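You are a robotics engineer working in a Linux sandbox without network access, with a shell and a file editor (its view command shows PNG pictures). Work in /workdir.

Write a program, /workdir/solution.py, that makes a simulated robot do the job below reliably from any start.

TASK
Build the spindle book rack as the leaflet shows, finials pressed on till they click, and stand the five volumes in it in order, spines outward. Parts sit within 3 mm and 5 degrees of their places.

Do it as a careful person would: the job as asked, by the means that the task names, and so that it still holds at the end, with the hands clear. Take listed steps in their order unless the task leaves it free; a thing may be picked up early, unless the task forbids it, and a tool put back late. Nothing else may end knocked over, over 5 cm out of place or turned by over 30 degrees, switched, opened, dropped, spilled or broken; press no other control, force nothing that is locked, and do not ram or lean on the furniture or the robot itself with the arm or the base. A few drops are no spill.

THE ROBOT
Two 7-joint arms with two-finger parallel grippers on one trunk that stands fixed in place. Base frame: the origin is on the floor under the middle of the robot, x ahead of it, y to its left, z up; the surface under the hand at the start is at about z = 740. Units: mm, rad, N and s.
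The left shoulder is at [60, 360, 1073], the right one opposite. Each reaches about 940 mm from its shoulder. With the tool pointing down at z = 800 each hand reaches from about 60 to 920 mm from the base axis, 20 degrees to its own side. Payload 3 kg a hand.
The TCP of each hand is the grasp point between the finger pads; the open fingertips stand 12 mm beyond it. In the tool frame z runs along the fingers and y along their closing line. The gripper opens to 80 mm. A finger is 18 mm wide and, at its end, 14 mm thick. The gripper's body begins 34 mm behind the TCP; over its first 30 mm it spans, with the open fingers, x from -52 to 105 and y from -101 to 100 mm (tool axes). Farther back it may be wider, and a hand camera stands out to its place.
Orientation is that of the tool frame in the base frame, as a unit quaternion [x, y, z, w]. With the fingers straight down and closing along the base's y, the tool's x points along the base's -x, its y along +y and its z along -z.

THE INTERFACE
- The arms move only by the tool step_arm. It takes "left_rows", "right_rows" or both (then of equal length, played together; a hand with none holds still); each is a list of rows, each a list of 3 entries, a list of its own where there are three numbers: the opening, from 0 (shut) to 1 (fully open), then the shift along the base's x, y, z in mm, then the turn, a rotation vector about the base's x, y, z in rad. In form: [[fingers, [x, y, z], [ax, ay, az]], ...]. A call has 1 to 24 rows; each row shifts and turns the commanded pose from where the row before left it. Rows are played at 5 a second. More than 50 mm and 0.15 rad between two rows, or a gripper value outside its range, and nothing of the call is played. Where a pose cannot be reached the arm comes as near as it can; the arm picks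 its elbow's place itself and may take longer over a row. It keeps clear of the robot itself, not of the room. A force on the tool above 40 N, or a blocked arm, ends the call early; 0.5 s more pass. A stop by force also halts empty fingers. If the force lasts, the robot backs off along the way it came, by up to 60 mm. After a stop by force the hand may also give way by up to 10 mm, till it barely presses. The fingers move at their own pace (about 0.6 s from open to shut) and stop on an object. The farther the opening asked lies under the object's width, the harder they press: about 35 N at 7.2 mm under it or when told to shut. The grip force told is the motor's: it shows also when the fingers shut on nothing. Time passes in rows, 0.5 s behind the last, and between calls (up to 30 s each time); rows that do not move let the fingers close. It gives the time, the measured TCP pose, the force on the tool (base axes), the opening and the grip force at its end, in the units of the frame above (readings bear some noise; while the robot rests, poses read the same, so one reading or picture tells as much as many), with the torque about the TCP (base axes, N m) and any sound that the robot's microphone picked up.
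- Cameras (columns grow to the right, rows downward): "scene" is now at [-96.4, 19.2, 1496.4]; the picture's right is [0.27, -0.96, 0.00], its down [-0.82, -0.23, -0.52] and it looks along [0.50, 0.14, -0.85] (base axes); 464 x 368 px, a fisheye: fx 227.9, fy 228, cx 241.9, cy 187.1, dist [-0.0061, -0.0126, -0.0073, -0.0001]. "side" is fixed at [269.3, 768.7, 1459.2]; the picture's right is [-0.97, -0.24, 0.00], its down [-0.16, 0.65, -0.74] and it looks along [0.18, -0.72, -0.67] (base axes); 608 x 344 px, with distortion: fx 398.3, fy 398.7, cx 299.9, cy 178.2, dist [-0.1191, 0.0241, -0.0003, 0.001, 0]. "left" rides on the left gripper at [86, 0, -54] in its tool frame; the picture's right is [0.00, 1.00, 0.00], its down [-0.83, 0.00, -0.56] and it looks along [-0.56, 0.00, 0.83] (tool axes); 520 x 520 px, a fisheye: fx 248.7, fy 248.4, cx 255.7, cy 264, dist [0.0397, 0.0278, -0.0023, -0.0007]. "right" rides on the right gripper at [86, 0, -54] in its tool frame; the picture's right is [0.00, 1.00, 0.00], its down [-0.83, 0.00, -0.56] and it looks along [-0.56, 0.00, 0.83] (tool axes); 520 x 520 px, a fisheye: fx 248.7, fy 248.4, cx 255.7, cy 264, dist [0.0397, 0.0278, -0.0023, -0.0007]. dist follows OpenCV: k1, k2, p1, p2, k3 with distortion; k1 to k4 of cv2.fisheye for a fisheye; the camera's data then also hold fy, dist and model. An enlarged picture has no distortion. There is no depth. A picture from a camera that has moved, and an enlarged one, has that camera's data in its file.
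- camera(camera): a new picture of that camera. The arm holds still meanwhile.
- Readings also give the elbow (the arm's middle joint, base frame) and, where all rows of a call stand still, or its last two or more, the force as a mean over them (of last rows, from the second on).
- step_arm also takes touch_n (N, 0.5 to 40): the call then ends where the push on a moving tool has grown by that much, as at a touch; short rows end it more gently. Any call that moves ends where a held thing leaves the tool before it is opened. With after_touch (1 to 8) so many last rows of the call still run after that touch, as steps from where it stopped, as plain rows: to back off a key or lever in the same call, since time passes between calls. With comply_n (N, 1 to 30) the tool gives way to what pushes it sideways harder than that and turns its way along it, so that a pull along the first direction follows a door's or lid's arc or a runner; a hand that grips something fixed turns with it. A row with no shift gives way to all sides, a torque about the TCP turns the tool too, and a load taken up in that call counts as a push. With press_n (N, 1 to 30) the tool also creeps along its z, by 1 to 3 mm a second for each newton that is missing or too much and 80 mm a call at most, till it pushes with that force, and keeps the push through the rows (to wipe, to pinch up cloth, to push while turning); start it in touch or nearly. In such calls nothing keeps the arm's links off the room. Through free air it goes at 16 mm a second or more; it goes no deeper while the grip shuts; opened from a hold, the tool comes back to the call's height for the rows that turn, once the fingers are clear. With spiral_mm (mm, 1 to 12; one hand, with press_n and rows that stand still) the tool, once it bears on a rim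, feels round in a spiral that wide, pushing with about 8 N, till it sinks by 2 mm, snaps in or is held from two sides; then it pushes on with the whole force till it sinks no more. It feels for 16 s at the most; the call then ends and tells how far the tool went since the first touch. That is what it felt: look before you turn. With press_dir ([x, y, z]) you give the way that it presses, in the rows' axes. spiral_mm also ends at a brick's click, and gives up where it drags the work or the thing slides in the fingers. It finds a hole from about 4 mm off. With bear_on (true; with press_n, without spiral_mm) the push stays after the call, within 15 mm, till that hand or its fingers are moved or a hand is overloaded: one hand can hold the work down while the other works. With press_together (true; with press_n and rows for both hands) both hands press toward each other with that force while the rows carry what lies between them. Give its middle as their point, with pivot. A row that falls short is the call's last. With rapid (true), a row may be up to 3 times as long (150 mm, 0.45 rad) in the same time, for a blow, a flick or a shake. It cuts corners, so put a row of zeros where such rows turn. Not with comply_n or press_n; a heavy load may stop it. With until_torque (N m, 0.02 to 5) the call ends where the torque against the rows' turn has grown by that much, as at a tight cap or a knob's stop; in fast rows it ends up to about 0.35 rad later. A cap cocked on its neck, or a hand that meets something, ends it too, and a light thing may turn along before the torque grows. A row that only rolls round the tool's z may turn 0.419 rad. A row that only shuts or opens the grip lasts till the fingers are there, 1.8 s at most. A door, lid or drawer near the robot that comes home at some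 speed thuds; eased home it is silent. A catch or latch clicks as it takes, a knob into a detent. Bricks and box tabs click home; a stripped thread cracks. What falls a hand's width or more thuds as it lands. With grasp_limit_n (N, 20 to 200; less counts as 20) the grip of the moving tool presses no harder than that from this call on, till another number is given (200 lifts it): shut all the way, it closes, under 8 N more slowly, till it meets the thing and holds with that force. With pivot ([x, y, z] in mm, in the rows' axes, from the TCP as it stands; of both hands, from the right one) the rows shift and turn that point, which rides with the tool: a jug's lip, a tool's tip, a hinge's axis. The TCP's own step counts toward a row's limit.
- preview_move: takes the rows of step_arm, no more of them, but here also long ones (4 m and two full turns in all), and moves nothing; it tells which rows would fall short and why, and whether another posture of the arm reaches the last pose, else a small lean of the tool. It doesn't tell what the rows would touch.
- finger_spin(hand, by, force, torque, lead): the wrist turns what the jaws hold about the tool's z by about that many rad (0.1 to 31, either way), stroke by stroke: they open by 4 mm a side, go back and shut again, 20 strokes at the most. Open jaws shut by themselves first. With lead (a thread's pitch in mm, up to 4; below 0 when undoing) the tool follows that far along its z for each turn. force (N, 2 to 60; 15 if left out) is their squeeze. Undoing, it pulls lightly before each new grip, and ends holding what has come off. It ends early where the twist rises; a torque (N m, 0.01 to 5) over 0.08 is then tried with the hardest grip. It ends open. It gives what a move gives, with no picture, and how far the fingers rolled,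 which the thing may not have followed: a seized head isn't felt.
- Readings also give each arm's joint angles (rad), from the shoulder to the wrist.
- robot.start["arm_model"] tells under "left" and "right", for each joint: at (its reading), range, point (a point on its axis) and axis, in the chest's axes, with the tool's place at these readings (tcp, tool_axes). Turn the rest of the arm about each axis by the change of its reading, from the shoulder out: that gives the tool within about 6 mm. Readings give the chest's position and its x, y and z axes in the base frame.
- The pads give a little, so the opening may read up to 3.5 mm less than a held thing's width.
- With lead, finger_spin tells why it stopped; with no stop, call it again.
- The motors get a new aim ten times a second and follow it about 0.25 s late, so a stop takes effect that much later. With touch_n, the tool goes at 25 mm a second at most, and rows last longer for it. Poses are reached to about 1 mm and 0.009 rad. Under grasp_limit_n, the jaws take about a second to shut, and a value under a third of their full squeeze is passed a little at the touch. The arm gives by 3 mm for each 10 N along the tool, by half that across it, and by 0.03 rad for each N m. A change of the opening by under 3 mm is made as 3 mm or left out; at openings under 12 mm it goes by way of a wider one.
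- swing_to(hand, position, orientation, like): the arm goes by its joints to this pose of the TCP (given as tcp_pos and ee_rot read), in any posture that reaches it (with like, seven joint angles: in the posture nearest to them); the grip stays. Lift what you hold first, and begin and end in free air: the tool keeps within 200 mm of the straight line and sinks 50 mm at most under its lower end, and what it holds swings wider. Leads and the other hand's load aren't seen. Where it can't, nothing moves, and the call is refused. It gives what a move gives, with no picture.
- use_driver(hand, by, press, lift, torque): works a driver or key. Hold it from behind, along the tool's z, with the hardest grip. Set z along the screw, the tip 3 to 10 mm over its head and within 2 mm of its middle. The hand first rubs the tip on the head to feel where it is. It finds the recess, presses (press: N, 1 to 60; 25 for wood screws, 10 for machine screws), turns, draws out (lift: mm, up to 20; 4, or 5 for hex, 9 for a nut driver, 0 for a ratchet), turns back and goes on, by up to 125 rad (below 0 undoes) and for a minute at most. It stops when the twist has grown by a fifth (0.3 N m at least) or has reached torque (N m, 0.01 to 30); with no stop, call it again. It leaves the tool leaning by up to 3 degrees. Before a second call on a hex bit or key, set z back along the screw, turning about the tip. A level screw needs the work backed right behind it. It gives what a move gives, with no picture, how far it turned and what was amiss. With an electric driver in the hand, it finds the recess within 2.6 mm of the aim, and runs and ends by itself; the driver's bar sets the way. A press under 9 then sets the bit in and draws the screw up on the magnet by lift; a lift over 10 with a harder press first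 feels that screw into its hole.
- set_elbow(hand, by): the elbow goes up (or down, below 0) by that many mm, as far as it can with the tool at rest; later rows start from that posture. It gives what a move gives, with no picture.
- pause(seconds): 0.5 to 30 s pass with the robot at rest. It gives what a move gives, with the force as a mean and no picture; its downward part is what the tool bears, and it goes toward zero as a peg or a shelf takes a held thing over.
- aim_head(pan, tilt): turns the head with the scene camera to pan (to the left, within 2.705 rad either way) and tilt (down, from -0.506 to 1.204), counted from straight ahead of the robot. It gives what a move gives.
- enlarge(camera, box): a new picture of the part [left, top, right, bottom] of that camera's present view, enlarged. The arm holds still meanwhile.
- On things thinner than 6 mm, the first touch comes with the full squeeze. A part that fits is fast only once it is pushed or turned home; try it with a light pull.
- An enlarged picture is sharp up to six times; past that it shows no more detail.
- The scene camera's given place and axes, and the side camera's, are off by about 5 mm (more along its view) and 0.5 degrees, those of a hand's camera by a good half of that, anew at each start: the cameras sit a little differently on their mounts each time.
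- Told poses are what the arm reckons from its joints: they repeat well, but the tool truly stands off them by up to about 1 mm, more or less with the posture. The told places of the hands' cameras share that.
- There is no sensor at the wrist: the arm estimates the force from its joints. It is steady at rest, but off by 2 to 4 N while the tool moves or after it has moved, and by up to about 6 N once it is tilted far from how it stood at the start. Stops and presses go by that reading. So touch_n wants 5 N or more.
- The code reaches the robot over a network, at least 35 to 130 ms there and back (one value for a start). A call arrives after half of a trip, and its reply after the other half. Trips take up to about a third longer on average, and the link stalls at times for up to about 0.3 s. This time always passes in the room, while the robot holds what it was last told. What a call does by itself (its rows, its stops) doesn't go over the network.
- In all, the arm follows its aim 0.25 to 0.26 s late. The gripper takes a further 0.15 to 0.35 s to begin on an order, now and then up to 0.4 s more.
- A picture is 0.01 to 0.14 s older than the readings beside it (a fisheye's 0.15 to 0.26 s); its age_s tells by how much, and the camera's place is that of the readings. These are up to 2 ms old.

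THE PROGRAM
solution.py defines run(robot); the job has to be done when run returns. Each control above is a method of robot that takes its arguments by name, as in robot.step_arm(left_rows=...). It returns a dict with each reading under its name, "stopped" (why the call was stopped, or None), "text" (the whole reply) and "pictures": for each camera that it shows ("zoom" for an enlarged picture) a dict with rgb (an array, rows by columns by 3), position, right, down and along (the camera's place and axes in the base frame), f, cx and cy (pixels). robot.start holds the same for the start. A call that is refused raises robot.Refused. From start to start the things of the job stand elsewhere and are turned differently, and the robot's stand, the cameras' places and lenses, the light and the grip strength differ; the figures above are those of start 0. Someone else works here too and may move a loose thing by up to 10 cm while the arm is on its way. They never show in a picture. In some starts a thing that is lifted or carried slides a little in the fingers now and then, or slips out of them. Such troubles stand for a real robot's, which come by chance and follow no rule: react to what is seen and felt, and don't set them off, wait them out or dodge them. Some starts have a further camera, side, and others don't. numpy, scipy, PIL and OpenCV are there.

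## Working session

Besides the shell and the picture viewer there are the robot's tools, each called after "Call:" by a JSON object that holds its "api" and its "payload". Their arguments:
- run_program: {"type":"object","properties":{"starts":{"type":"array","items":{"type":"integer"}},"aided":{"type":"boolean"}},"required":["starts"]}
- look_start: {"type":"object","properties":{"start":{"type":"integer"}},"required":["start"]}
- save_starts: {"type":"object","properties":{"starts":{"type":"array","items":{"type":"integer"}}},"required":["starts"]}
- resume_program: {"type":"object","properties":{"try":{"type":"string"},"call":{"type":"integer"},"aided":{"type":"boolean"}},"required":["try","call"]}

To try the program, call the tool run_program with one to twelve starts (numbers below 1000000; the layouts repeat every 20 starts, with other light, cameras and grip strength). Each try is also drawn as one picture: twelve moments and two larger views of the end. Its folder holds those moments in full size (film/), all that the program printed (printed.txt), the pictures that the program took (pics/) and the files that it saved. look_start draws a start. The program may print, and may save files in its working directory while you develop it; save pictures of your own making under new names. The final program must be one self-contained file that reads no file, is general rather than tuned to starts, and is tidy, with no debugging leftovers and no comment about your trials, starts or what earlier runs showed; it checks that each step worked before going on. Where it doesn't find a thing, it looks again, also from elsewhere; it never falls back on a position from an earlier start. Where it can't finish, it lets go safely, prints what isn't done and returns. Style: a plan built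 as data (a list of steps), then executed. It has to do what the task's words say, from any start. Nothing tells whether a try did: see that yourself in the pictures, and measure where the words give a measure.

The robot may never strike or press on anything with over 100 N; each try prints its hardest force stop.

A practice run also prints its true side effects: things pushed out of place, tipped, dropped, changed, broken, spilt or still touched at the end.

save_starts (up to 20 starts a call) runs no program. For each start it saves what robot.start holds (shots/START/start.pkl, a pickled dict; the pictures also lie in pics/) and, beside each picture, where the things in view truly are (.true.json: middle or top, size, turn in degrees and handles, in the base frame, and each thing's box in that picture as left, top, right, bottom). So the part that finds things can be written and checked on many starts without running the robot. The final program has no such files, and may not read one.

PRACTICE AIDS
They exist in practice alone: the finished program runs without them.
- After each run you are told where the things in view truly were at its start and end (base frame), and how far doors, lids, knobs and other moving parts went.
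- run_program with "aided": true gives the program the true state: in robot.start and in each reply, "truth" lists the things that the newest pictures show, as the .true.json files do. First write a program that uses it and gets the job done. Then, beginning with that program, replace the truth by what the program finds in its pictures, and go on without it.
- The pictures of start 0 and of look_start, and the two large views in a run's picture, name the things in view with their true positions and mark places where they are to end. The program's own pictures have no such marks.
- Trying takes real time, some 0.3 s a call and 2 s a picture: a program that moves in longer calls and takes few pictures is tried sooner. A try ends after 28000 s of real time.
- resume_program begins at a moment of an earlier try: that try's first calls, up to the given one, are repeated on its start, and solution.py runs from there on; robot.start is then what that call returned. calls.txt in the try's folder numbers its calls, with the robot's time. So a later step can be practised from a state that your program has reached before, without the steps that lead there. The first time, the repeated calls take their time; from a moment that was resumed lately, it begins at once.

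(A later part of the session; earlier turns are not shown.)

```bash
cd /workdir; cat dev/src/60_job.py
```

```text
# ---------------------------------------------------------------- doing the job

TRIES = 10


class Job:
    def __init__(self, robot):
        self.robot = robot
        self.hands = [Hand(robot, "right"), Hand(robot, "left")]
        self.world = World()

    # ------------------------------------------------------------ moving

    def straighten(self, hand):
        """Brings an arm whose elbow has strayed back into its usual posture, as far as there is room for that."""
        if hand.strays():
            hand.lift_elbow()
        if hand.strays():
            body, obstacles = hand.body(), self.world.obstacles(hand.load)
            up = shift(z=max(0.0, CLEAR_HEIGHTS[1] - body.lowest(hand.pose)))
            swing = up @ hand.kinematics.forward(np.linspace(hand.angles, hand.posture(), 12))[0]
            if body.gaps(swing, obstacles).min() > 30 and hand.reaches([up @ hand.pose]):
                hand.line(up @ hand.pose)
                hand.swing_back()

    def move(self, hand, goal):
        """Brings the hand to goal by a free way."""
        front = self.world.leaflet[0, 3] if self.world.leaflet is not None else np.inf
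        for legs in routes(hand, goal, self.world.obstacles(hand.load) + hand.other_arm, front):
            if len(legs) == 1 or hand.reaches(sum(legs, [])):
                break
        else:
            hand.give_up(goal, f"the {hand.name} hand finds no free way")
        stopped = (hand.play([pose for leg in legs[:-1] for pose in leg + leg[-1:]])
                   or distance(hand.pose, goal) + angle(hand.pose, goal) > 3 and not hand.feel_to(goal, 20, 12, 3))
        if stopped:
            hand.give_up(goal, f"the {hand.name} hand was stopped on its way", 5)

    def park(self, hand):
        if distance(hand.pose, hand.home) > 20:
            self.straighten(hand)
            self.move(hand, hand.home)
            self.straighten(hand)

    def travel(self, hand, goal):
        """Brings the hand to goal, with the other one out of its way."""
        self.park(self.hands[hand is self.hands[0]])
        self.straighten(hand)
        self.move(hand, goal)

    def look_from(self, hand, x, y, z):
        self.travel(hand, hand.upright_at((x, y, z)))
        return hand.look()

    # ------------------------------------------------------------ looking round

    def find_base(self):
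        hand = self.hands[0]
        for x, y in ((400, -40), (520, 60), (400, 200), (520, -200)):
            found = find_rack(self.world, [self.look_from(hand, x, y, 1080)], WHOLE_TABLE, 2.5)
            if found.support > SEEN:
                self.world.rack = found.pose
                return
        raise Trouble("the base is not to be seen")

    def calibrate(self, hand):
        x, y, _ = where(self.world.rack)
        station = hand.upright_at((min(x - 60, 620), y, 980))
        base_views, finger_views = [], []
        for roll, opening in ((0, 80), (80, 24), (160, 52)):
            hand.set_fingers(opening)
            self.travel(hand, station @ turn(Z, hand.side * roll))
            base_views.append(hand.look(BASE.boxes.grown(15).at(self.world.rack).corners()))
            finger_views.append((hand.look(fingers(hand.gap)[::3].grown(8).at(hand.pose).corners()), hand.gap))
        found = calibrate_camera(hand, self.world.rack, base_views, finger_views)
        if found.support < 0.65:
            raise Trouble(f"the {hand.name} camera could not be calibrated")
        self.world.rack = found.pose

    def tour(self, hand):
        """Views of the hand's side of the table."""
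        x, y, _ = where(self.world.rack)
        hand.set_fingers(80)
        stations = ([(-20, 20), (-130, 90), (-10, 260), (-240, 150)] if hand.side > 0 else
                    [(-20, -20), (-130, -90), (-10, -250), (-20, -440), (-200, -420), (-240, -150)])
        return [self.look_from(hand, x + dx, y + dy, 1000) for dx, dy in stations]

    def survey(self):
        world = self.world = World()
        self.find_base()
        tours = []
        for hand in self.hands:
            self.calibrate(hand)
            tours.append(self.tour(hand))
        right, left = tours
        for part in ("divider", "spindle"):
            world.things += [Thing(part, pose) for pose in find_holder(world, right, part)]
        world.things += name_volumes(world, left, find_holder(world, left, "volume"), table_tint(world, left))
        find_backdrop(world, right[:3] + left[:2])
        find_missing(world, right + left)
        find_spots(world, right + left, table_tint(world, right + left))

    def look_round(self):
        """Checks all that is known of the loose parts, and looks for those that are missing."""
        world = self.world
        views = [view for hand in self.hands for view in self.tour(hand)]
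        for thing in world.lying():
            if fit(thing.kind.shape, thing.pose, views, (1.5, 1.5, 1.5, 1, 1, 1), world.screens(thing)).support < GLIMPSED:
                world.lose(thing)
        find_missing(world, views)

    def views_of(self, boxes):
        """Enlarged views of what lies in these boxes, from several sides."""
        x, y, _ = boxes.middle()
        hand, views = self.hands[bool(y > self.world.rack[1, 3])], []
        hand.set_fingers(80)
        for dx, dy in ((-60, 0), (30, -110), (90, 0), (30, 110)):
            with contextlib.suppress(Trouble):
                self.travel(hand, hand.upright_at((min(x + dx, self.world.leaflet[0, 3] - 70), y + dy, 1010)))
                views.append(hand.look(boxes.corners()))
        if len(views) < 2:
            raise Trouble("the hand does not get a view")
        return views

    def examine_rails(self):
        """Finds out which way round each loose short rail lies."""
        for thing in self.world.loose("short rail"):
            if not thing.examined:
                found = match_short_rail(thing.pose, self.views_of(thing.boxes.grown(12)), self.world.screens(thing))
                self.confirm(thing, found)
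                thing.examined = True

    def confirm(self, thing, found):
        """Takes a thing to lie as it was found, unless it is not to be seen there."""
        unmoved = distance(found.pose, thing.pose) < 2.5
        if found.support < (GLIMPSED if unmoved or self.world.over_rack(thing) else SEEN):
            self.world.lose(thing)
            raise Trouble(f"the {thing.part} is not where it was")
        thing.pose = found.pose

    def search(self, lost, reach):
        """Looks for a lost part within reach of where it was, and makes sure of it from close by."""
        world, shape = self.world, lost.kind.shape
        low, high = around(shift(*lost.boxes.middle()), reach)
        views = self.views_of(Boxes.spanning((low[0], high[0], low[1], high[1], TABLE, TABLE + 90)))
        for match in find_fallen(world, views, lost.kind, (low, high))[:3]:
            if match.support > 0.3:
                close = self.views_of(shape.boxes.grown(12).at(match.pose))
                found = best(match_fallen(shape, match.pose, close, world.screens(), doubt) for doubt in (0.3, 1))
                if found.support > GLIMPSED and world.holds_up(shape.boxes, found.pose, 4):
                    return world.add(lost.part, found.pose)

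    def recover(self, count):
        """Gets the hands clear after a trouble, and finds out how things stand."""
        world = self.world
        for hand in self.hands:
            hand.settle()
            if hand.dropped():
                hand.load.pose = hand.load_pose()
                world.lose(hand.load)
                hand.load = None
            if not hand.load and hand.opening == 0:
                hand.set_fingers(hand.gap + TAKE_PLAY)
            if hand.body().gaps(hand.pose, world.obstacles(hand.load))[0] < 10:
                hand.rise(LOOK_RISE)
        if len(world.spots) and not any(hand.load for hand in self.hands):
            for thing in world.lost[::-1]:
                if world.missing(thing.part):
                    self.search(thing, 110 + 40 * (count % 3))
            if any(map(world.missing, KINDS)):
                self.look_round()
            world.lost = [thing for thing in world.lost if world.missing(thing.part)]

    def attempt(self, step, *arguments):
        """Does a step of the plan; after a trouble it takes stock and tries again."""
        for hand in self.hands:
            hand.setbacks.clear()
        for count in range(1, TRIES + 1):
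            for hand in self.hands:
                hand.clearance = np.interp(count, (3, 7), (2, -1))
            try:
                if count > 1:
                    self.recover(count - 2)
                return step(self, *arguments)
            except (Trouble, self.robot.Refused):
                if count == TRIES:
                    raise

    # ------------------------------------------------------------ taking and leaving

    def sight(self, hand, thing):
        """Measures a thing from close by."""
        shape, screens = thing.kind.shape, self.world.screens(thing)
        views = [hand.look(thing.boxes.grown(12).corners())]
        rolls = shape is FINIAL and thing.pose[2, 2] < 0.7
        self.confirm(thing, match_finial(thing.pose, views, screens) if rolls else match_resting(shape, thing.pose, views, screens))

    def approach(self, thing, way, opening):
        """Brings the hand close over a thing, and gives the way's tool pose for where the thing is then seen."""
        hand, planned = way.hand, thing.pose
        hand.set_fingers(opening)
        self.travel(hand, above(way.tool, LOOK_RISE))
        self.sight(hand, thing)
        tool = thing.pose @ inverse(planned) @ way.tool
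        if distance(tool, way.tool) > 5 or angle(tool, way.tool) > 12:
            raise Trouble(f"the {thing.part} lies otherwise than it did")
        hand.line(above(tool, 25))
        return tool

    def grasp(self, thing, way):
        """Shuts the jaws on a thing where it stands."""
        hand, thing.pose = way.hand, way.target
        tool = self.approach(thing, way, way.grip.width + TAKE_PLAY)
        if not hand.feel_to(tool, 8, 8, 2):
            hand.give_up(tool, f"the fingers met something on their way to the {thing.part}", 3)
        hand.width = way.grip.width
        hand.set_fingers(0)
        if not -3.5 < hand.gap - hand.width < 2:
            self.world.lose(thing)
            hand.give_up(tool, f"the jaws missed the {thing.part}", 3)

    def take(self, thing, way):
        hand = way.hand
        self.grasp(thing, way)
        miss = inverse(hand.pose) @ thing.pose @ way.grip.pose  # the jaws leave only the part of it that lies along them
        miss = frame(where(miss) * (1, 0, 1), spin(rotvec(miss[:3, :3]) * Y))
        hand.load, hand.held = thing, miss @ inverse(way.grip.pose)
        hand.source = Way(0.0, hand, tool=hand.pose, target=thing.pose)
        if hand.line(above(hand.pose, 25), 8):
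            raise Trouble(f"the {thing.part} did not come along")

    def let_go(self, hand):
        thing = hand.load
        thing.pose, hand.load = hand.load_pose(), None
        hand.set_fingers(hand.width + LEAVE_PLAY)
        hand.rise(max(LOOK_RISE, thing.boxes.corners()[:, 2].max() + 10 - fingers(hand.gap).lowest(hand.pose)))
        return thing

    def set_down(self, way):
        hand = way.hand
        self.travel(hand, shift(z=25) @ way.tool)
        hand.look()
        hand.line(shift(z=-1) @ way.target @ inverse(hand.held), 4, touch_n=6)
        thing = self.let_go(hand)
        thing.pose = way.target
        self.sight(hand, thing)

    def relocate(self, thing, take, leave):
        self.take(thing, take)
        self.set_down(leave)

    def empty_hands(self):
        for hand in self.hands:
            if hand.load:
                self.set_down(hand.source)

    # ------------------------------------------------------------ the rack

    def measure_rack(self, views, about=np.eye(4), enough=0.33):
        """Fits the rack to the views, most closely at the pose about in its own frame; gives whether it is there."""
        world = self.world
        firm = [seat for seat in SEATS if seat not in VOLUME_SEATS]
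        start = shift(z=TABLE - world.rack[2, 3]) @ world.rack @ about
        found = fit(world.rack_shape(firm).at(inverse(about)), start, views, (2, 2, 0.6, 0, 0, 0.8),
                    world.screens(BASE, *map(world.seated, firm)))
        if found.support > enough:
            world.move_rack(found.pose @ inverse(about))
        return found.support > enough

    def watch_rack(self, hand):
        """Looks whether the rack stands where it stood, and else for where it has gone."""
        world, before = self.world, self.world.rack
        views = [hand.look()]
        if not self.measure_rack(views, enough=SEEN):
            found = find_rack(world, views, around(before, 130))
            for dx, dy in ((-130, 0), (-40, 100), (-40, -100)):
                if found.support < (GLIMPSED if distance(found.pose, before) < 5 else SEEN):
                    views.append(self.look_from(hand, *where(before)[:2] + (dx, dy), 1080))
                    found = find_rack(world, views, around(before, 130))
            if found.support < GLIMPSED:
                raise Trouble("the rack is not to be seen")
            if distance(found.pose, before) + angle(found.pose, before) > 6:
                world.move_rack(found.pose)
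            self.measure_rack(views)
        return len(views) == 1 and distance(before, world.rack) < 5 and angle(before, world.rack) < 2

    def draw_rack(self, goal):
        world = self.world
        way = way_to_draw(world, self.hands, goal)
        if way.cost == np.inf:
            raise Trouble("there is no room for the fingers behind the base")
        hand, hook = way.hand, inverse(world.rack) @ way.tool
        hand.set_fingers(80)
        self.travel(hand, shift(z=100) @ way.tool)
        if not self.watch_rack(hand):
            raise Trouble("the rack is not where it was")
        self.move(hand, shift(z=25) @ world.rack @ hook)
        if not hand.feel_to(world.rack @ hook, 5, 8, 4):
            raise Trouble("the fingers met something behind the base")
        tools = rack_path(world.rack, shift(-HOOK_PLAY - 6) @ goal) @ hook
        hand.play(list(tools), touch_n=35)
        world.move_rack(shift(HOOK_PLAY + 5) @ flat(*where(hand.pose @ inverse(hook))[:2], TABLE, heading(goal)))
        hand.line(shift(HOOK_PLAY + 2) @ hand.pose)
        hand.rise(100)
        self.watch_rack(hand)

    def push(self, thing, way):
        """Pushes a thing over the table with the fingers behind it."""
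        hand, motion = way.hand, way.target @ inverse(thing.pose)
        tool = self.approach(thing, way, way.grip.width)
        if not hand.feel_to(tool, 3, 6, 2.5):
            hand.give_up(tool, f"the fingers did not get behind the {thing.part}", 3)
        start = hand.pose
        hand.line(motion @ start, 8, touch_n=15)
        thing.pose = shift(*where(hand.pose)[:2] - where(start)[:2]) @ thing.pose
        hand.rise(LOOK_RISE)
        self.sight(hand, thing)

    def put_within_reach(self, thing, later, seat):
        """Moves a thing such that, in the later world, it can be taken to this seat; gives whether that was done."""
        world = self.world
        if not can_take(world, self.hands, thing):
            way = way_to_push(world, self.hands, thing)
            if way.cost < np.inf:
                self.push(thing, way)
        take, leave = detour(world, later, self.hands, thing, seat)
        if take.cost < np.inf:
            self.relocate(thing, take, leave)
        return take.cost < np.inf

    def clear(self, goal):
        """Moves the loose parts that the rack will run into on its way to goal, or hide there."""
        world = self.world
        for thing in 2 * world.lying():
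            seat = first_seat(world, thing)
            later = world.before(seat, goal, thing)
            in_path = BASE.boxes.gaps(rack_path(world.rack, goal), thing.boxes).min() < 10
            now, then = (take_costs(some, self.hands, thing, [thing.pose])[0] for some in (world, later))
            if in_path or then >= max(8, now + 2):
                self.put_within_reach(thing, later, seat)

    def make_room(self):
        """Sees to it that the hands will have room at every seat and every loose part."""
        self.empty_hands()
        self.examine_rails()
        for _ in range(4):
            goal = roomy_pose(self.world, self.hands)
            self.clear(goal)
            if distance(goal, self.world.rack) < 1:
                return
            self.draw_rack(goal)

    # ------------------------------------------------------------ fitting the parts

    def fetch(self, seat):
        """Takes a part for this seat, first of all one that lies on the rack, and gives the hand that holds it."""
        world = self.world
        self.examine_rails()
        things = [thing for thing in world.loose(seat.part) if world.over_rack(thing)]
        if not things and not shortlist(lambda hand: ways_to_seat(world, hand, seat), self.hands):
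            self.make_room()
        things = things or world.loose(seat.part)
        if not things:
            raise Trouble(f"no {seat.part} is to be seen")
        for _ in range(5):
            way, thing = min(((direct_way(world, self.hands, thing, seat), thing) for thing in things),
                             key=lambda pair: pair[0].cost)
            if way.cost < np.inf:
                self.take(thing, way)
                return way.hand
            if not any(self.put_within_reach(thing, world, seat) for thing in things):
                break
        raise Trouble(f"the {seat.part} cannot be got at")

    def bring(self, hand, seat):
        """Carries the load to above its seat, and gives the way to let it down."""
        world, thing = self.world, hand.load
        for _ in range(3):
            way = cheapest(ways_to_seat(world, hand, seat, thing, [Grip(inverse(hand.held), hand.width)]))
            if way.cost == np.inf:
                self.empty_hands()
                raise Trouble(f"there is no room for the hand at the {seat.name}")
            way.target = inverse(world.rack) @ way.target
            height = max(CLEAR_HEIGHTS[seat in VOLUME_SEATS] - hand.body().lowest(way.tool), thing.kind.mouth + 25)
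            self.travel(hand, shift(z=height) @ way.tool)
            if self.watch_rack(hand):
                return way
        raise Trouble("the rack does not stay in its place")

    def over(self, hand, way, height):
        """The tool's pose that holds the load that far over its seat."""
        return shift(z=height) @ self.world.rack @ way.target @ inverse(hand.held)

    def misplacement(self, hand, way):
        """The load's pose, counted from its seat."""
        return inverse(self.world.rack @ way.target) @ hand.load_pose()

    def look_at_mouth(self, hand, way):
        kind = hand.load.kind
        return hand.look(kind.shape.boxes.grown(14).at(self.world.rack @ way.target @ shift(z=kind.mouth)).corners())

    def measure_pin(self, views, seat):
        """Shifts the rack to where the views show the pin of this finial's seat; gives whether they do."""
        world = self.world
        found = fit(PIN, world.rack @ seat.pose, views, (2.5, 2.5, 1, 0, 0, 0))
        if found.support > GLIMPSED:
            world.move_rack(found.pose @ inverse(seat.pose))
        return found.support > GLIMPSED

    def aim(self, hand, seat, way):
        """Brings the load squarely over the mouth of its seat."""
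        world, mouth = self.world, hand.load.kind.mouth
        self.move(hand, self.over(hand, way, mouth + 16))
        sides = []
        if seat in RAIL_SEATS + FINIAL_SEATS:
            for aside in (-25, 25):
                pose = self.over(hand, way, mouth + 16) @ shift(y=aside)
                if hand.body().gaps(pose, world.obstacles(hand.load))[0] > 6:
                    hand.line(pose)
                    sides.append(self.look_at_mouth(hand, way))
            hand.line(self.over(hand, way, mouth + 16))
        for height in (8, 5, 5):
            views = sides + [self.look_at_mouth(hand, way)]
            if not (self.measure_pin(views, seat) if seat in FINIAL_SEATS else self.measure_rack(views, seat.pose)):
                raise Trouble("the rack is not where it was")
            error = self.misplacement(hand, way)
            if height == 5 and length(error[:2, 3]) < 0.8 and angle(error, np.eye(4)) < 1.2:
                break
            hand.line(self.over(hand, way, mouth + height))

    def insert(self, hand, way):
        """Feels the load into its seat, and gives whether it went in. A rail may tip in the jaws instead. A short one
        is drawn outward and to the front on its way down, for the shoulders of the lap joint to pass each other."""
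        kind, outward = hand.load.kind, np.sign(way.target[0, 3])
        drawn = shift(*self.world.rack[:3, :2] @ (2 * outward, -2.3) * (kind.shape is SHORT_RAIL))
        for aside in ((0, 0), (1.5, 0), (-1.5, 0), (0, 1.5), (0, -1.5)):
            target = shift(*aside) @ self.over(hand, way, 0)
            hand.line(shift(z=kind.mouth + 2) @ target)
            hand.line(shift(z=way.release) @ drawn @ target, 4, touch_n=14)
            if kind.shape in (LONG_RAIL, SHORT_RAIL):
                self.look_at_mouth(hand, way)
            error = self.misplacement(hand, way)
            if error[2, 3] < max(0.6 * kind.mouth, way.release + 3) and angle(error, np.eye(4)) < 3.5:
                return True
        return False

    def shelve(self, hand, way):
        """Feels a volume into its bay and lets it down, leaning it so that the finger gets past the volume to its left."""
        mouth = hand.load.kind.mouth
        for aside in (0, 2, -2, 4, -4):
            place = self.world.rack @ way.target @ shift(aside)
            hand.line(place @ shift(z=mouth + 2) @ inverse(hand.held))
            if not hand.line(place @ shift(z=26) @ inverse(hand.held), 4, touch_n=10):
                break
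            hand.rise(5)
        else:
            return False
        for lean in (1, 2):
            tool = place @ shift(-0.4 * lean) @ turn(Y, lean) @ inverse(hand.held)
            hand.line(shift(z=24) @ tool)
            hand.line(shift(z=0.5) @ tool, 4, touch_n=8)
            if hand.pose[2, 3] - tool[2, 3] < 5:
                break
        return True

    def push_on(self, hand, way):
        """Feels a finial onto its pin, along the camera's line of sight, and pushes it home; gives whether it went on."""
        mouth, target = hand.load.kind.mouth, self.over(hand, way, 0)
        sight = unit(np.cross(target[:3, 1], Z))
        for off in (0, 1.3, -1.3, 2.6, -2.6, 3.9, -3.9):
            tool = shift(*off * sight) @ target
            hand.line(shift(z=mouth + 3) @ tool)
            hand.line(tool, 2, touch_n=7)
            if hand.pose[2, 3] - target[2, 3] < 3.2:
                hand.line(shift(z=-11) @ tool, 1.5, touch_n=28)
                return True
            hand.rise(target[2, 3] + mouth + 3 - hand.pose[2, 3])
        return False

    def inspect(self, hand, seat):
        """The pose of the part in this seat, counted from its place; None if it is not seen there."""
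        world, thing = self.world, self.world.seated(seat)
        view = hand.look(thing.kind.shape.boxes.grown(25).at(thing.pose).corners())
        self.measure_rack([view], seat.pose)
        if seat in VOLUME_SEATS:
            found = fit(thing.kind.shape, thing.pose, [view], (1.5, 3, 1, 0.5, 1.5, 1), world.screens(thing))
        else:
            found = refit(thing.kind.shape, thing.pose, [view], (1.5, 3, 3, 3, 3, 1), [shift(z=z) for z in (0, 6, 12)],
                          world.screens(thing))
        return inverse(thing.pose) @ found.pose if found.support > GLIMPSED else None

    def place(self, seat):
        """Puts a part into this seat, and gives whether it plainly sits right. A lap joint hides that from view."""
        hand = next((hand for hand in self.hands if hand.load), None) or self.fetch(seat)
        clicks = hand.clicks
        lower = self.push_on if seat in FINIAL_SEATS else self.shelve if seat in VOLUME_SEATS else self.insert
        for _ in range(2):
            way = self.bring(hand, seat)
            self.aim(hand, seat, way)
            if lower(hand, way):
                break
            hand.rise(20)
        else:
            self.empty_hands()
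            raise Trouble(f"the {seat.name} does not go in")
        thing = self.let_go(hand)
        thing.seat, thing.pose = seat, self.world.rack @ seat.pose
        plain = hand.clicks > clicks if seat in FINIAL_SEATS else seat.part != "short rail"
        return plain and seat.holds(self.inspect(hand, seat))

    def press(self, seat):
        """Presses a part home with the shut fingers. Gives how much too high it is felt to sit, and how it is seen."""
        world, thing = self.world, self.world.seated(seat)
        way = way_to_press(world, self.hands, thing)
        if way.cost == np.inf:
            raise Trouble(f"there is no room to press on the {seat.name}")
        hand, tool = way.hand, inverse(world.rack) @ way.tool
        hand.set_fingers(0)
        self.travel(hand, shift(z=LOOK_RISE) @ way.tool)
        self.watch_rack(hand)
        self.move(hand, shift(z=LOOK_RISE) @ world.rack @ tool)
        self.inspect(hand, seat)
        tool = world.rack @ tool
        hand.line(shift(z=20) @ tool)
        hand.line(shift(z=-14) @ tool, 2, touch_n=32 if seat in FINIAL_SEATS else 12)
        felt = hand.pose[2, 3] - tool[2, 3]
        hand.line(shift(z=LOOK_RISE) @ tool)
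        return felt, self.inspect(hand, seat)

    def install(self, seat):
        """Sees to it that this seat has its part, and that the part sits right."""
        world = self.world
        if not world.seated(seat) and self.place(seat):
            return
        thing, (felt, seen) = world.seated(seat), self.press(seat)
        if -6 < felt < 2.8 and (seat not in VOLUME_SEATS or seen is None or seat.holds(seen)):
            return
        if felt <= -6 or seen is None:
            world.lose(thing)
            raise Trouble(f"the {seat.name} is not in its place")
        if seat not in FINIAL_SEATS or length(seen[:2, 3]) > 7:  # pulling at a finial on its pin would wreck the rack
            thing.seat, thing.pose, thing.examined = None, thing.pose @ seen, False
        raise Trouble(f"the {seat.name} does not sit right")

    def withdraw(self):
        self.empty_hands()
        for hand in self.hands:
            self.park(hand)

    def abandon(self):
        """Puts any load back, or else down on what lies under it, and takes the hands away."""
        with contextlib.suppress(Trouble, self.robot.Refused):
            self.attempt(Job.withdraw)
        for hand in self.hands:
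            with contextlib.suppress(Trouble, self.robot.Refused):
                if hand.load:
                    hand.line(shift(z=TABLE - hand.body().lowest(hand.pose)) @ hand.pose, 5, touch_n=6)
                    self.let_go(hand)
```

```bash
cd /workdir; cat dev/src/45_hand.py dev/src/50_world.py dev/src/52_survey.py
```

```text
class Trouble(Exception):
    """A step did not go as planned."""


class Hand:
    """One arm with its gripper and camera."""

    def __init__(self, robot, name):
        self.robot, self.name = robot, name
        self.kinematics = Kinematics(robot.start["arm_model"][name], np.array(robot.start["chest position"]))
        self.side = self.kinematics.side
        self.home = pointing((160, 720 * self.side, 1020), 75 * self.side)
        self.other_arm = Boxes.spanning((-115, 480, -104, 104, 1000, 1550), (-80, 80, -80, 80, 700, 1000)).at(
            flat(60, -360 * self.side, 0, -60 * self.side))  # when it is parked
        self.read(robot.start)
        self.opening = min(self.gap, 80.0)
        self.lens = robot.start["pictures"][name]
        self.mount = inverse(self.pose) @ camera_pose(self.lens)  # the camera's pose in the tool's frame
        self.clicks = 0  # how many it has heard
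        self.setbacks = []  # tool poses at which it came to grief, each with how much to shun it
        self.clearance = 2.0  # the least gap to other things that a plan may leave
        self.load = None  # the thing in the jaws
        self.held = None  # its pose in the tool's frame
        self.width = 0.0  # of what the jaws were last shut on
        self.source = None  # the way back to where it was taken

    def read(self, reply):
        self.reply = reply
        self.pose = frame(reply[self.name + "_tcp_pos"], Rotation.from_quat(reply[self.name + "_ee_rot"]).as_matrix())
        self.gap = reply[self.name + "_finger_gap"]
        self.force = np.array(reply[self.name + "_contact_force"])
        self.angles = np.array(reply[self.name + "_joint angles"])

    def rows(self, poses):
        """The rows that lead through these poses, counted from where the tool truly is."""
        return {self.name + "_rows": [
            [self.opening / 80, (where(b) - where(a)).tolist(), rotvec(b[:3, :3] @ a[:3, :3].T).tolist()]
            for a, b in zip([self.pose, *poses], poses)]}

    def reaches(self, poses):
        """Whether the robot itself expects to get through these poses."""
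        some = poses[::-(len(poses) // 24 + 1)][::-1]
        return "fall short" not in self.robot.preview_move(**self.rows(some))["text"]

    def play(self, poses, **options):
        """Goes through the poses, one a row. Gives the reason for a stop, if there was one."""
        for first in range(0, len(poses), 24):
            some = poses[first:first + 24]
            self.read(self.robot.step_arm(**self.rows(some), **options))
            self.clicks += any(sound in str(self.reply.get("heard")) for sound in ("snap", "click"))
            if self.dropped():
                raise Trouble(f"the {self.load.part} slipped out of the jaws")
            if self.reply["stopped"]:
                return self.reply["stopped"]
            if "out of reach" in self.reply["text"] and distance(self.pose, some[-1]) + angle(self.pose, some[-1]) > 4:
                self.give_up(poses[-1], f"the {self.name} arm does not reach that far")
        return None

    def give_up(self, pose, reason, cost=np.inf):
        self.setbacks.append((pose, cost))
        raise Trouble(reason)

    def line(self, goal, step=25.0, **options):
        return self.play(self.kinematics.between(self.pose, goal, step) + [goal], **options)

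    def feel_to(self, goal, step, force, slack):
        """Goes toward goal until a touch, and gives whether it got within slack of it."""
        return not self.line(goal, step, touch_n=force) or distance(self.pose, goal) < slack

    def rise(self, by, step=15.0):
        return self.line(shift(z=by) @ self.pose, step)

    def set_fingers(self, opening, **options):
        self.opening = float(np.clip(opening, 0, 80))
        self.play([self.pose], **options)

    def settle(self):
        self.read(self.robot.pause(seconds=0.5))

    def posture(self):
        """The joint angles that the planning counts on for the present pose."""
        return self.kinematics.solve(self.pose)[0][0]

    def strays(self):
        return abs(self.angles - self.posture())[2] > 0.5

    def lift_elbow(self):
        self.read(self.robot.set_elbow(hand=self.name, by=400))

    def swing_back(self):
        """Takes the posture that is counted on; meanwhile the tool leaves its place a little."""
        with contextlib.suppress(self.robot.Refused):
            self.read(self.robot.swing_to(hand=self.name, position=where(self.pose).tolist(), like=self.posture().tolist(),
                                          orientation=self.reply[self.name + "_ee_rot"]))

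    def body(self):
        """The room that the hand takes, with its load, in the tool's frame."""
        body = PALM + fingers(max(self.gap, self.opening))
        return body + self.load.kind.shape.boxes.at(self.held) if self.load else body

    def upright_at(self, position):
        """A pose at or near this position that points down as steeply as the arm's reach allows."""
        poses = np.array([pointing(position + ahead * X, 0, tilt)
                          for ahead in (0, 40, -40, 80, -80, 160, -160) for tilt in (0, -10, -20, -30)])
        return poses[np.argmax(self.kinematics.solve(poses)[1] > 0.15)]

    def look(self, points=None):
        """A new view, enlarged to these points if there are any. It also shows how the load sits."""
        self.settle()  # pictures lag
        if points is None:
            picture = self.robot.camera(camera=self.name)["pictures"][self.name]
        else:
            spots = pixels(self.lens, apply(inverse(self.pose @ self.mount), points))
            size = self.lens["rgb"].shape[1::-1]
            middle, half = (spots.max(0) + spots.min(0)) / 2, np.maximum(np.ptp(spots, axis=0) / 2, 40)
            low = np.clip(middle - half, 0, np.subtract(size, 80))
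            box = [*low, *np.clip(middle + half, low + 80, size)]
            picture = self.robot.enlarge(camera=self.name, box=[float(v) for v in box])["pictures"]["zoom"]
        view = View(picture, self.pose, self.mount, (PALM[:1].grown(-1) + fingers(self.gap).grown(0.5)).at(self.pose))
        if self.load:
            self.measure_load(view)
            view.blinds += self.load.kind.shape.boxes.grown(1).at(self.load.pose)
        return view

    def load_pose(self):
        return self.pose @ self.held

    def dropped(self):
        return self.load and self.gap < self.width / 2

    def measure_load(self, view):
        """Finds how the load sits in the jaws: it may have slid along them and turned about their closing line."""
        if self.load.kind.shape is FINIAL:
            self.measure_finial(view)
        else:
            self.measure_part(view)
        self.load.pose = self.load_pose()

    def measure_finial(self, view):
        ball = self.load_pose() @ BALL
        if view.enlarged and view.covers(apply(ball, [(0, -9, -9), (0, 9, -9)])).all():
            found = refit(FINIAL.at(inverse(BALL)), ball, [view], (3, 0.7, 2, 2.5, 6, 0),
                          [turn(Y, swing) for swing in (0, -15, 15)])
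            change = inverse(ball) @ found.pose
            change[0, 3] *= abs(change[0, 3] - 1) > 3  # only its size tells how far it is from the camera, and not well
            if found.support > SEEN:
                self.held = self.held @ BALL @ change @ inverse(BALL)

    def measure_part(self, view):
        starts = [shift(*-slide * self.pose[2, :3] * (1, 0, 1)) for slide in (0, 6, 12, 18)]
        found = refit(self.load.kind.shape.at(self.held), self.pose, [view], (1.5, 0.3, 2.5, 0, 2, 0),
                      starts + [turn(Y, swing) for swing in (-6, 6)])
        pose = found.pose @ self.held
        slide = where(pose) - where(self.load_pose())
        if "volume" in self.load.part and length(slide[:2]) < 3.5:  # it was seen better before it was taken
            pose = shift(z=slide[2]) @ self.load_pose()
        if found.support > GLIMPSED and abs(apply(inverse(self.pose), where(found.pose))[1]) < 1.5:
            self.held = inverse(self.pose) @ pose


# ---------------------------------------------------------------- what is known of the table

@dataclass(eq=False)
class Thing:
    """A part, where it was last seen, and its seat once it is in the rack."""
    part: str
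    pose: np.ndarray
    seat: Seat = None
    examined: bool = False  # whether it is known which way round it lies

    @property
    def kind(self):
        return KINDS[self.part]

    @property
    def boxes(self):
        return self.kind.shape.boxes.at(self.pose)


class World:
    def __init__(self):
        self.rack = None
        self.leaflet = None
        self.things = []
        self.lost = []  # things as they were last known, before they fell or were not found there
        self.holders = Shape(Boxes())
        self.places = {}  # where parts stand in each holder
        self.backdrop = Boxes()
        self.spots = np.zeros((0, 2))

    def seated(self, seat):
        return next((thing for thing in self.things if thing.seat is seat), None)

    def loose(self, part=None):
        return [thing for thing in self.things if not thing.seat and part in (None, thing.part)]

    def lying(self):
        """The loose parts that lie on the table itself."""
        return [thing for thing in self.loose() if thing.kind.shape.boxes.lowest(thing.pose) < TABLE + 3]

    def over_rack(self, thing):
        return (np.abs(apply(inverse(self.rack), thing.boxes.middle())[:2]) < (124, 78)).all()

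    def lose(self, thing):
        self.things.remove(thing)
        self.lost.append(thing)

    def add(self, part, pose):
        """Takes note of a part that was found. If it looks alike both ways round, it is turned as it last was."""
        for lost in self.lost:
            if lost.part == part and not lost.kind.shape.turned:
                pose = min(pose, pose @ turn(Z, 180), key=lambda pose: angle(pose, lost.pose))
        seat = next((seat for seat in SEATS if seat.part == part and not self.seated(seat)), None)
        place = self.rack @ seat.pose
        sits = distance(pose, place) < 3 and min(angle(pose @ turned, place) for turned in KINDS[part].turns()) < 9
        self.things.append(Thing(part, place, seat) if sits else Thing(part, pose))

    def missing(self, part):
        return sum(seat.part == part for seat in SEATS) - sum(thing.part == part for thing in self.things)

    def move_rack(self, pose):
        self.rack = pose
        for thing in self.things:
            if thing.seat:
                thing.pose = pose @ thing.seat.pose

    def rack_shape(self, seats=SEATS):
        return Shape.joined([BASE] + [thing.kind.shape.at(thing.seat.pose) for thing in self.things if thing.seat in seats])

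    def solids(self, which, but, rack):
        """The boxes or the cores of all that stands on the table, but for some things or the base."""
        solids = [getattr(thing.kind.shape, which).at(thing.pose) for thing in self.things
                  if thing not in but and (rack or not thing.seat)]
        if rack and self.rack is not None and BASE not in but:
            solids.append(getattr(BASE, which).at(self.rack))
        return sum(solids, getattr(self.holders, which))

    def obstacles(self, *but, rack=True):
        return self.solids("boxes", but, rack) + self.backdrop

    def screens(self, *but, rack=True):
        return self.solids("cores", but, rack)

    def bears(self, boxes, poses):
        """For each pose, whether these boxes would lie well on the table top."""
        corners = (poses[:, :2, :3] @ boxes.corners()[::2].T + poses[:, :2, 3:]).swapaxes(1, 2)
        return KDTree(self.spots).query(corners)[0].max(-1) < 36

    def holds_up(self, boxes, pose, slack):
        """Whether these boxes can lie at this pose: touching something, and sunk into nothing but a slot or a hole."""
        height, gaps = boxes.lowest(pose) - TABLE, boxes.gaps([pose, pose @ shift(z=14)], self.obstacles())
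        return min(height, gaps[0]) < slack and min(height, gaps.max() if pose[2, 2] > 0.85 else gaps[0]) > -slack

    def before(self, seat, rack, spare=None):
        """The world as it will be when this seat's turn comes, with the rack at that pose and one thing spared."""
        world = copy.copy(self)
        world.things = [thing if thing is spare else copy.copy(thing) for thing in self.things]
        for earlier in SEATS[:SEATS.index(seat)]:
            free = [thing for thing in world.loose(earlier.part) if thing is not spare]
            if free and not world.seated(earlier):
                free[0].seat = earlier
        world.move_rack(rack)
        return world


# ---------------------------------------------------------------- finding things

HALF_TURNS = (np.eye(4), shift(0, -16) @ turn(Z, 180), turn(Z, 180))  # the base looks much alike after these
WHOLE_TABLE = np.array([(200, -700), (950, 620)])


def around(pose, reach):
    return where(pose)[:2] + np.array([[-reach], [reach]])


def find_rack(world, views, region, doubt=1.0):
    """The rack, as far as it is built, in that region; doubt is how far the cameras' places may be off."""
    shape = world.rack_shape()
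    spread = (3 * doubt, 3 * doubt, doubt, 0, 0, 1.5)
    poses = [match.pose @ turned for match in scan(shape, views, *region, count=3) for turned in HALF_TURNS]
    poses += [] if world.rack is None else [world.rack]
    found = best(fit(shape, pose, views, spread, world.screens(rack=False)) for pose in poses)
    return Match(flat(*where(found.pose)[:2], TABLE, heading(found.pose)), found.support)


def calibrate_camera(hand, rack, base_views, finger_views):
    """Finds where the hand's camera truly sits, from how it shows the finger pads, and the base as the wrist rolls."""
    mount = hand.mount

    def pads(error):
        return [(view, PADS[side], inverse(error @ mount) @ shift(y=side * gap / 2), Boxes())
                for view, gap in finger_views for side in (-1, 1)]

    def staging(unknowns):
        change, base = nudge(unknowns[:6]) @ error, rack @ flat(*unknowns[6:])
        return pads(change) + [(view, BASE, inverse(view.tool @ change @ mount) @ base, view.blinds) for view in base_views]

    error = shift(*adjust(lambda unknowns: pads(shift(*unknowns)), np.full(3, 3.5))[0])
    base_views[0].set_mount(error @ mount)
    rack = best(fit(BASE, rack @ turned, base_views[:1], (5, 5, 1.5, 0, 0, 1.5)) for turned in HALF_TURNS).pose
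    for doubt in (1.0, 0.4):
        unknowns, support = adjust(staging, doubt * np.r_[[0.7] * 3, [0.006] * 3, 1.5, 1.5, 0.7, 0.4])
        error, rack = nudge(unknowns[:6]) @ error, rack @ flat(*unknowns[6:])
    hand.mount = error @ mount
    return Match(flat(*where(rack)[:2], TABLE, heading(rack)), support)


def find_backdrop(world, views):
    """The leaflet behind the rack and the wall behind the leaflet."""
    x, y, _ = where(world.rack)
    leaflet = best(fit(LEAFLET, shift(x + dx, y + dy, TABLE), views[:2], (12, 12, 0, 0, 0, 1), world.screens())
                   for dx in range(70, 260, 30) for dy in range(-120, 121, 30))
    leaflet = fit(LEAFLET, leaflet.pose, views, (4, 4, 0.5, 0, 0, 1), world.screens())
    if leaflet.support < SEEN:
        raise Trouble("the leaflet is not to be seen")
    wall = fit(WALL, leaflet.pose, views, (1.5, 0, 0, 0, 0, 0), world.screens())
    world.leaflet, world.backdrop = leaflet.pose, LEAFLET.boxes.at(leaflet.pose) + WALL.boxes.at(wall.pose)


def find_holder(world, views, name):
    """Adds a holder to the world, and gives the poses of the parts in it."""
    holder, part, places = HOLDERS[name]
    shape = sum((part.at(place) for place in places), holder)
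    found = best(fit(shape, match.pose, views, (3, 3, 0, 0, 0, 2), world.screens())
                 for match in scan(shape, views, *WHOLE_TABLE, 360 if name == "volume" else 180, 3))
    if found.support < 0.4:
        raise Trouble(f"the {name}s are not to be seen")
    world.holders += holder.at(found.pose)
    world.places[name] = [found.pose @ place for place in places]
    return world.places[name]


def tint(views, points, screens):
    """The redness and yellowness at each of the points, by the views that show it; not a number if none does."""
    shown = np.array([view.shows(points, screens) for view in views])[..., None]
    total = (shown * [view.colour(points)[:, 1:] for view in views]).sum(0)
    return total / np.where(shown.any(0), shown.sum(0), np.nan)


def name_volumes(world, views, poses, table):
    """Tells the volumes at these poses apart by the colours of their covers."""
    screens = sum((BOOK.cores.at(pose) for pose in poses), world.screens())
    cover = np.array([(x, y, z) for x in (-12, 12) for y in range(-40, 41, 20) for z in range(90, 136, 15)]
                     + [(x, -50, z) for x in (-8, 8) for z in range(90, 136, 15)])
    hues = unit(np.array([np.nanmedian(tint(views, apply(pose, cover), screens), 0) for pose in poses]) - table + (0.07, 0.15))
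    likeness = hues @ np.array(list(COVERS.values()))[:, 1:].T
    order = max(itertools.permutations(COVERS), key=lambda order: sum(
        likeness[k, list(COVERS).index(colour)] for k, colour in enumerate(order)))
    return [Thing(colour + " volume", pose) for colour, pose in zip(order, poses)]


def seam(pose, views, screens):
    """How plainly the fine line shows that parts the lap of a short rail at this pose from its body."""
    points = apply(pose, [[(x, y, 14) for y in range(-6, 7)] for x in np.arange(43.5, 50.6, 0.25)])
    profiles = [view.colour(points)[..., 0].mean(1) for view in views if view.shows(points[::7, ::4], screens).all()]
    return sum(max(0.0, (np.minimum(p[:-16], p[16:]) - p[8:-8]).max()) for p in profiles) / max(len(profiles), 1)


def match_resting(shape, pose, views, screens):
    """The best fit of a shape that rests about there. A lying finial may point any way."""
    middle = shift(*shape.boxes.at(pose).middle())
    rests = [turn(Z, yaw) @ inverse(middle) @ pose for yaw in range(0, 360, 30 if shape is FINIAL and pose[2, 2] < 0.7 else 360)]
    spread = (3, 3, 0, 0, 0, 10) if shape is FINIAL else (3, 3, 0.5 * views[0].enlarged, 0, 0, 2)
    return best(Match(match.pose @ rest, match.support)
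                for rest in rests for match in [fit(shape.at(rest), middle, views, spread, screens)])


def match_short_rail(pose, views, screens):
    """The best fit of a short rail that lies about there, one way round or the other."""
    found = [match_resting(SHORT_RAIL, pose @ turn(Z, yaw), views, screens) for yaw in (0, 180)]
    return max(found, key=lambda match: match.support + 3 * seam(match.pose, views, screens))


def match_finial(pose, views, screens):
    """The best fit of a finial that lies within a finger's width of there."""
    region = around(shift(*FINIAL.boxes.at(pose).middle()), 14)
    found = scan(FINIAL.at(ON_ITS_SIDE), views, *region, count=2, foot=pose[2, 3] - ON_ITS_SIDE[2, 3], cell=1.5)
    return best(match_resting(FINIAL, start, views, screens) for start in [pose] + [match.pose @ ON_ITS_SIDE for match in found])


def match_fallen(shape, pose, views, screens, doubt=1.0):
    """The best fit of a shape that lies about like that, be it level or not."""
    middle = shift(*shape.boxes.middle())
    spread = np.multiply(doubt, (4, 4, 4, 6, 6, 0 if shape.turned else 6))
    found = fit(shape.at(inverse(middle)), pose @ middle, views, spread, screens)
    return Match(found.pose @ inverse(middle), found.support)


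def find_fallen(world, views, kind, region):
    """The likeliest ways in which a part of this kind lies in the region, on whatever there is and however it leans."""
    shape, starts = kind.shape, []
    for lean, level in itertools.product(kind.leans, (0, 8, 16, 25, 34, 48, 62, 78, 94)):
        rest = turn(Y, lean) @ shift(*-shape.boxes.middle())
        rest = shift(z=-shape.boxes.lowest(rest)) @ rest
        starts += [Match(match.pose @ rest, match.support)
                   for match in scan(shape.at(rest), views, *region, 360 if lean else kind.period, 4, TABLE + level)
                   if world.holds_up(shape.boxes, match.pose @ rest, 8)]
    matches = [match_fallen(shape, start.pose, views, world.screens()) for start in ranked(starts)[:40]]
    found = []
    for match in ranked(matches):
        if world.holds_up(shape.boxes, match.pose, 5) and all(distance(match.pose, other.pose) > 12 for other in found):
            found.append(match)
    return found


def find_loose(world, views, part):
    """Looks for the missing parts of this kind on the free table."""
    kind = KINDS[part]
    found = []
    for match in scan(kind.shape.at(kind.rest), views, *WHOLE_TABLE, 360 if kind.shape is FINIAL else 180, world.missing(part) + 5):
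        if match.support > 0.25 and kind.shape.boxes.gaps(match.pose @ kind.rest, world.obstacles())[0] > -6:
            close = match_resting(kind.shape, match.pose @ kind.rest, views, world.screens())
            found.append(Match(close.pose, (2 * close.support + match.support) / 3))
    for match in ranked(found):
        if match.support > SEEN and world.missing(part) and kind.shape.boxes.gaps(match.pose, world.obstacles())[0] > -4:
            world.add(part, match.pose)


def find_missing(world, views):
    """Looks for the parts that are not accounted for, in the holders and on the table."""
    for part, kind in KINDS.items():
        for place in world.places.get(part.split()[-1], ()):
            if world.missing(part) and all(distance(thing.pose, place) > 10 for thing in world.things):
                found = match_resting(kind.shape, place, views, world.screens())
                if found.support > SEEN:
                    world.add(part, found.pose)
        if world.missing(part):
            find_loose(world, views, part)


def table_tint(world, views):
    """The table's own redness and yellowness, as it shows before the rack."""
    points = where(world.rack) + [(x, y, 0) for x in range(-220, -90, 12) for y in range(-300, 100, 12)]
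    return np.nanmedian(tint(views, points, world.screens()), 0)


def find_spots(world, views, table):
    """A grid of places where the table top goes on for a good way all round."""
    grid = np.moveaxis(np.mgrid[200:950:15, -700:400:15], 0, -1).astype(float)
    points = np.c_[grid.reshape(-1, 2), np.full(grid[..., 0].size, TABLE)]
    wooden = tint(views, points, world.screens())[:, 1] > table[1] - 0.07
    top = (wooden | (world.obstacles().distances(points).min(1) < 20)).reshape(grid.shape[:2]).astype(np.uint8)
    top = cv2.erode(cv2.morphologyEx(top, cv2.MORPH_CLOSE, np.ones((3, 3))), np.ones((7, 7)), borderValue=0)
    world.spots = grid[::2, ::2][top[::2, ::2] > 0]
```

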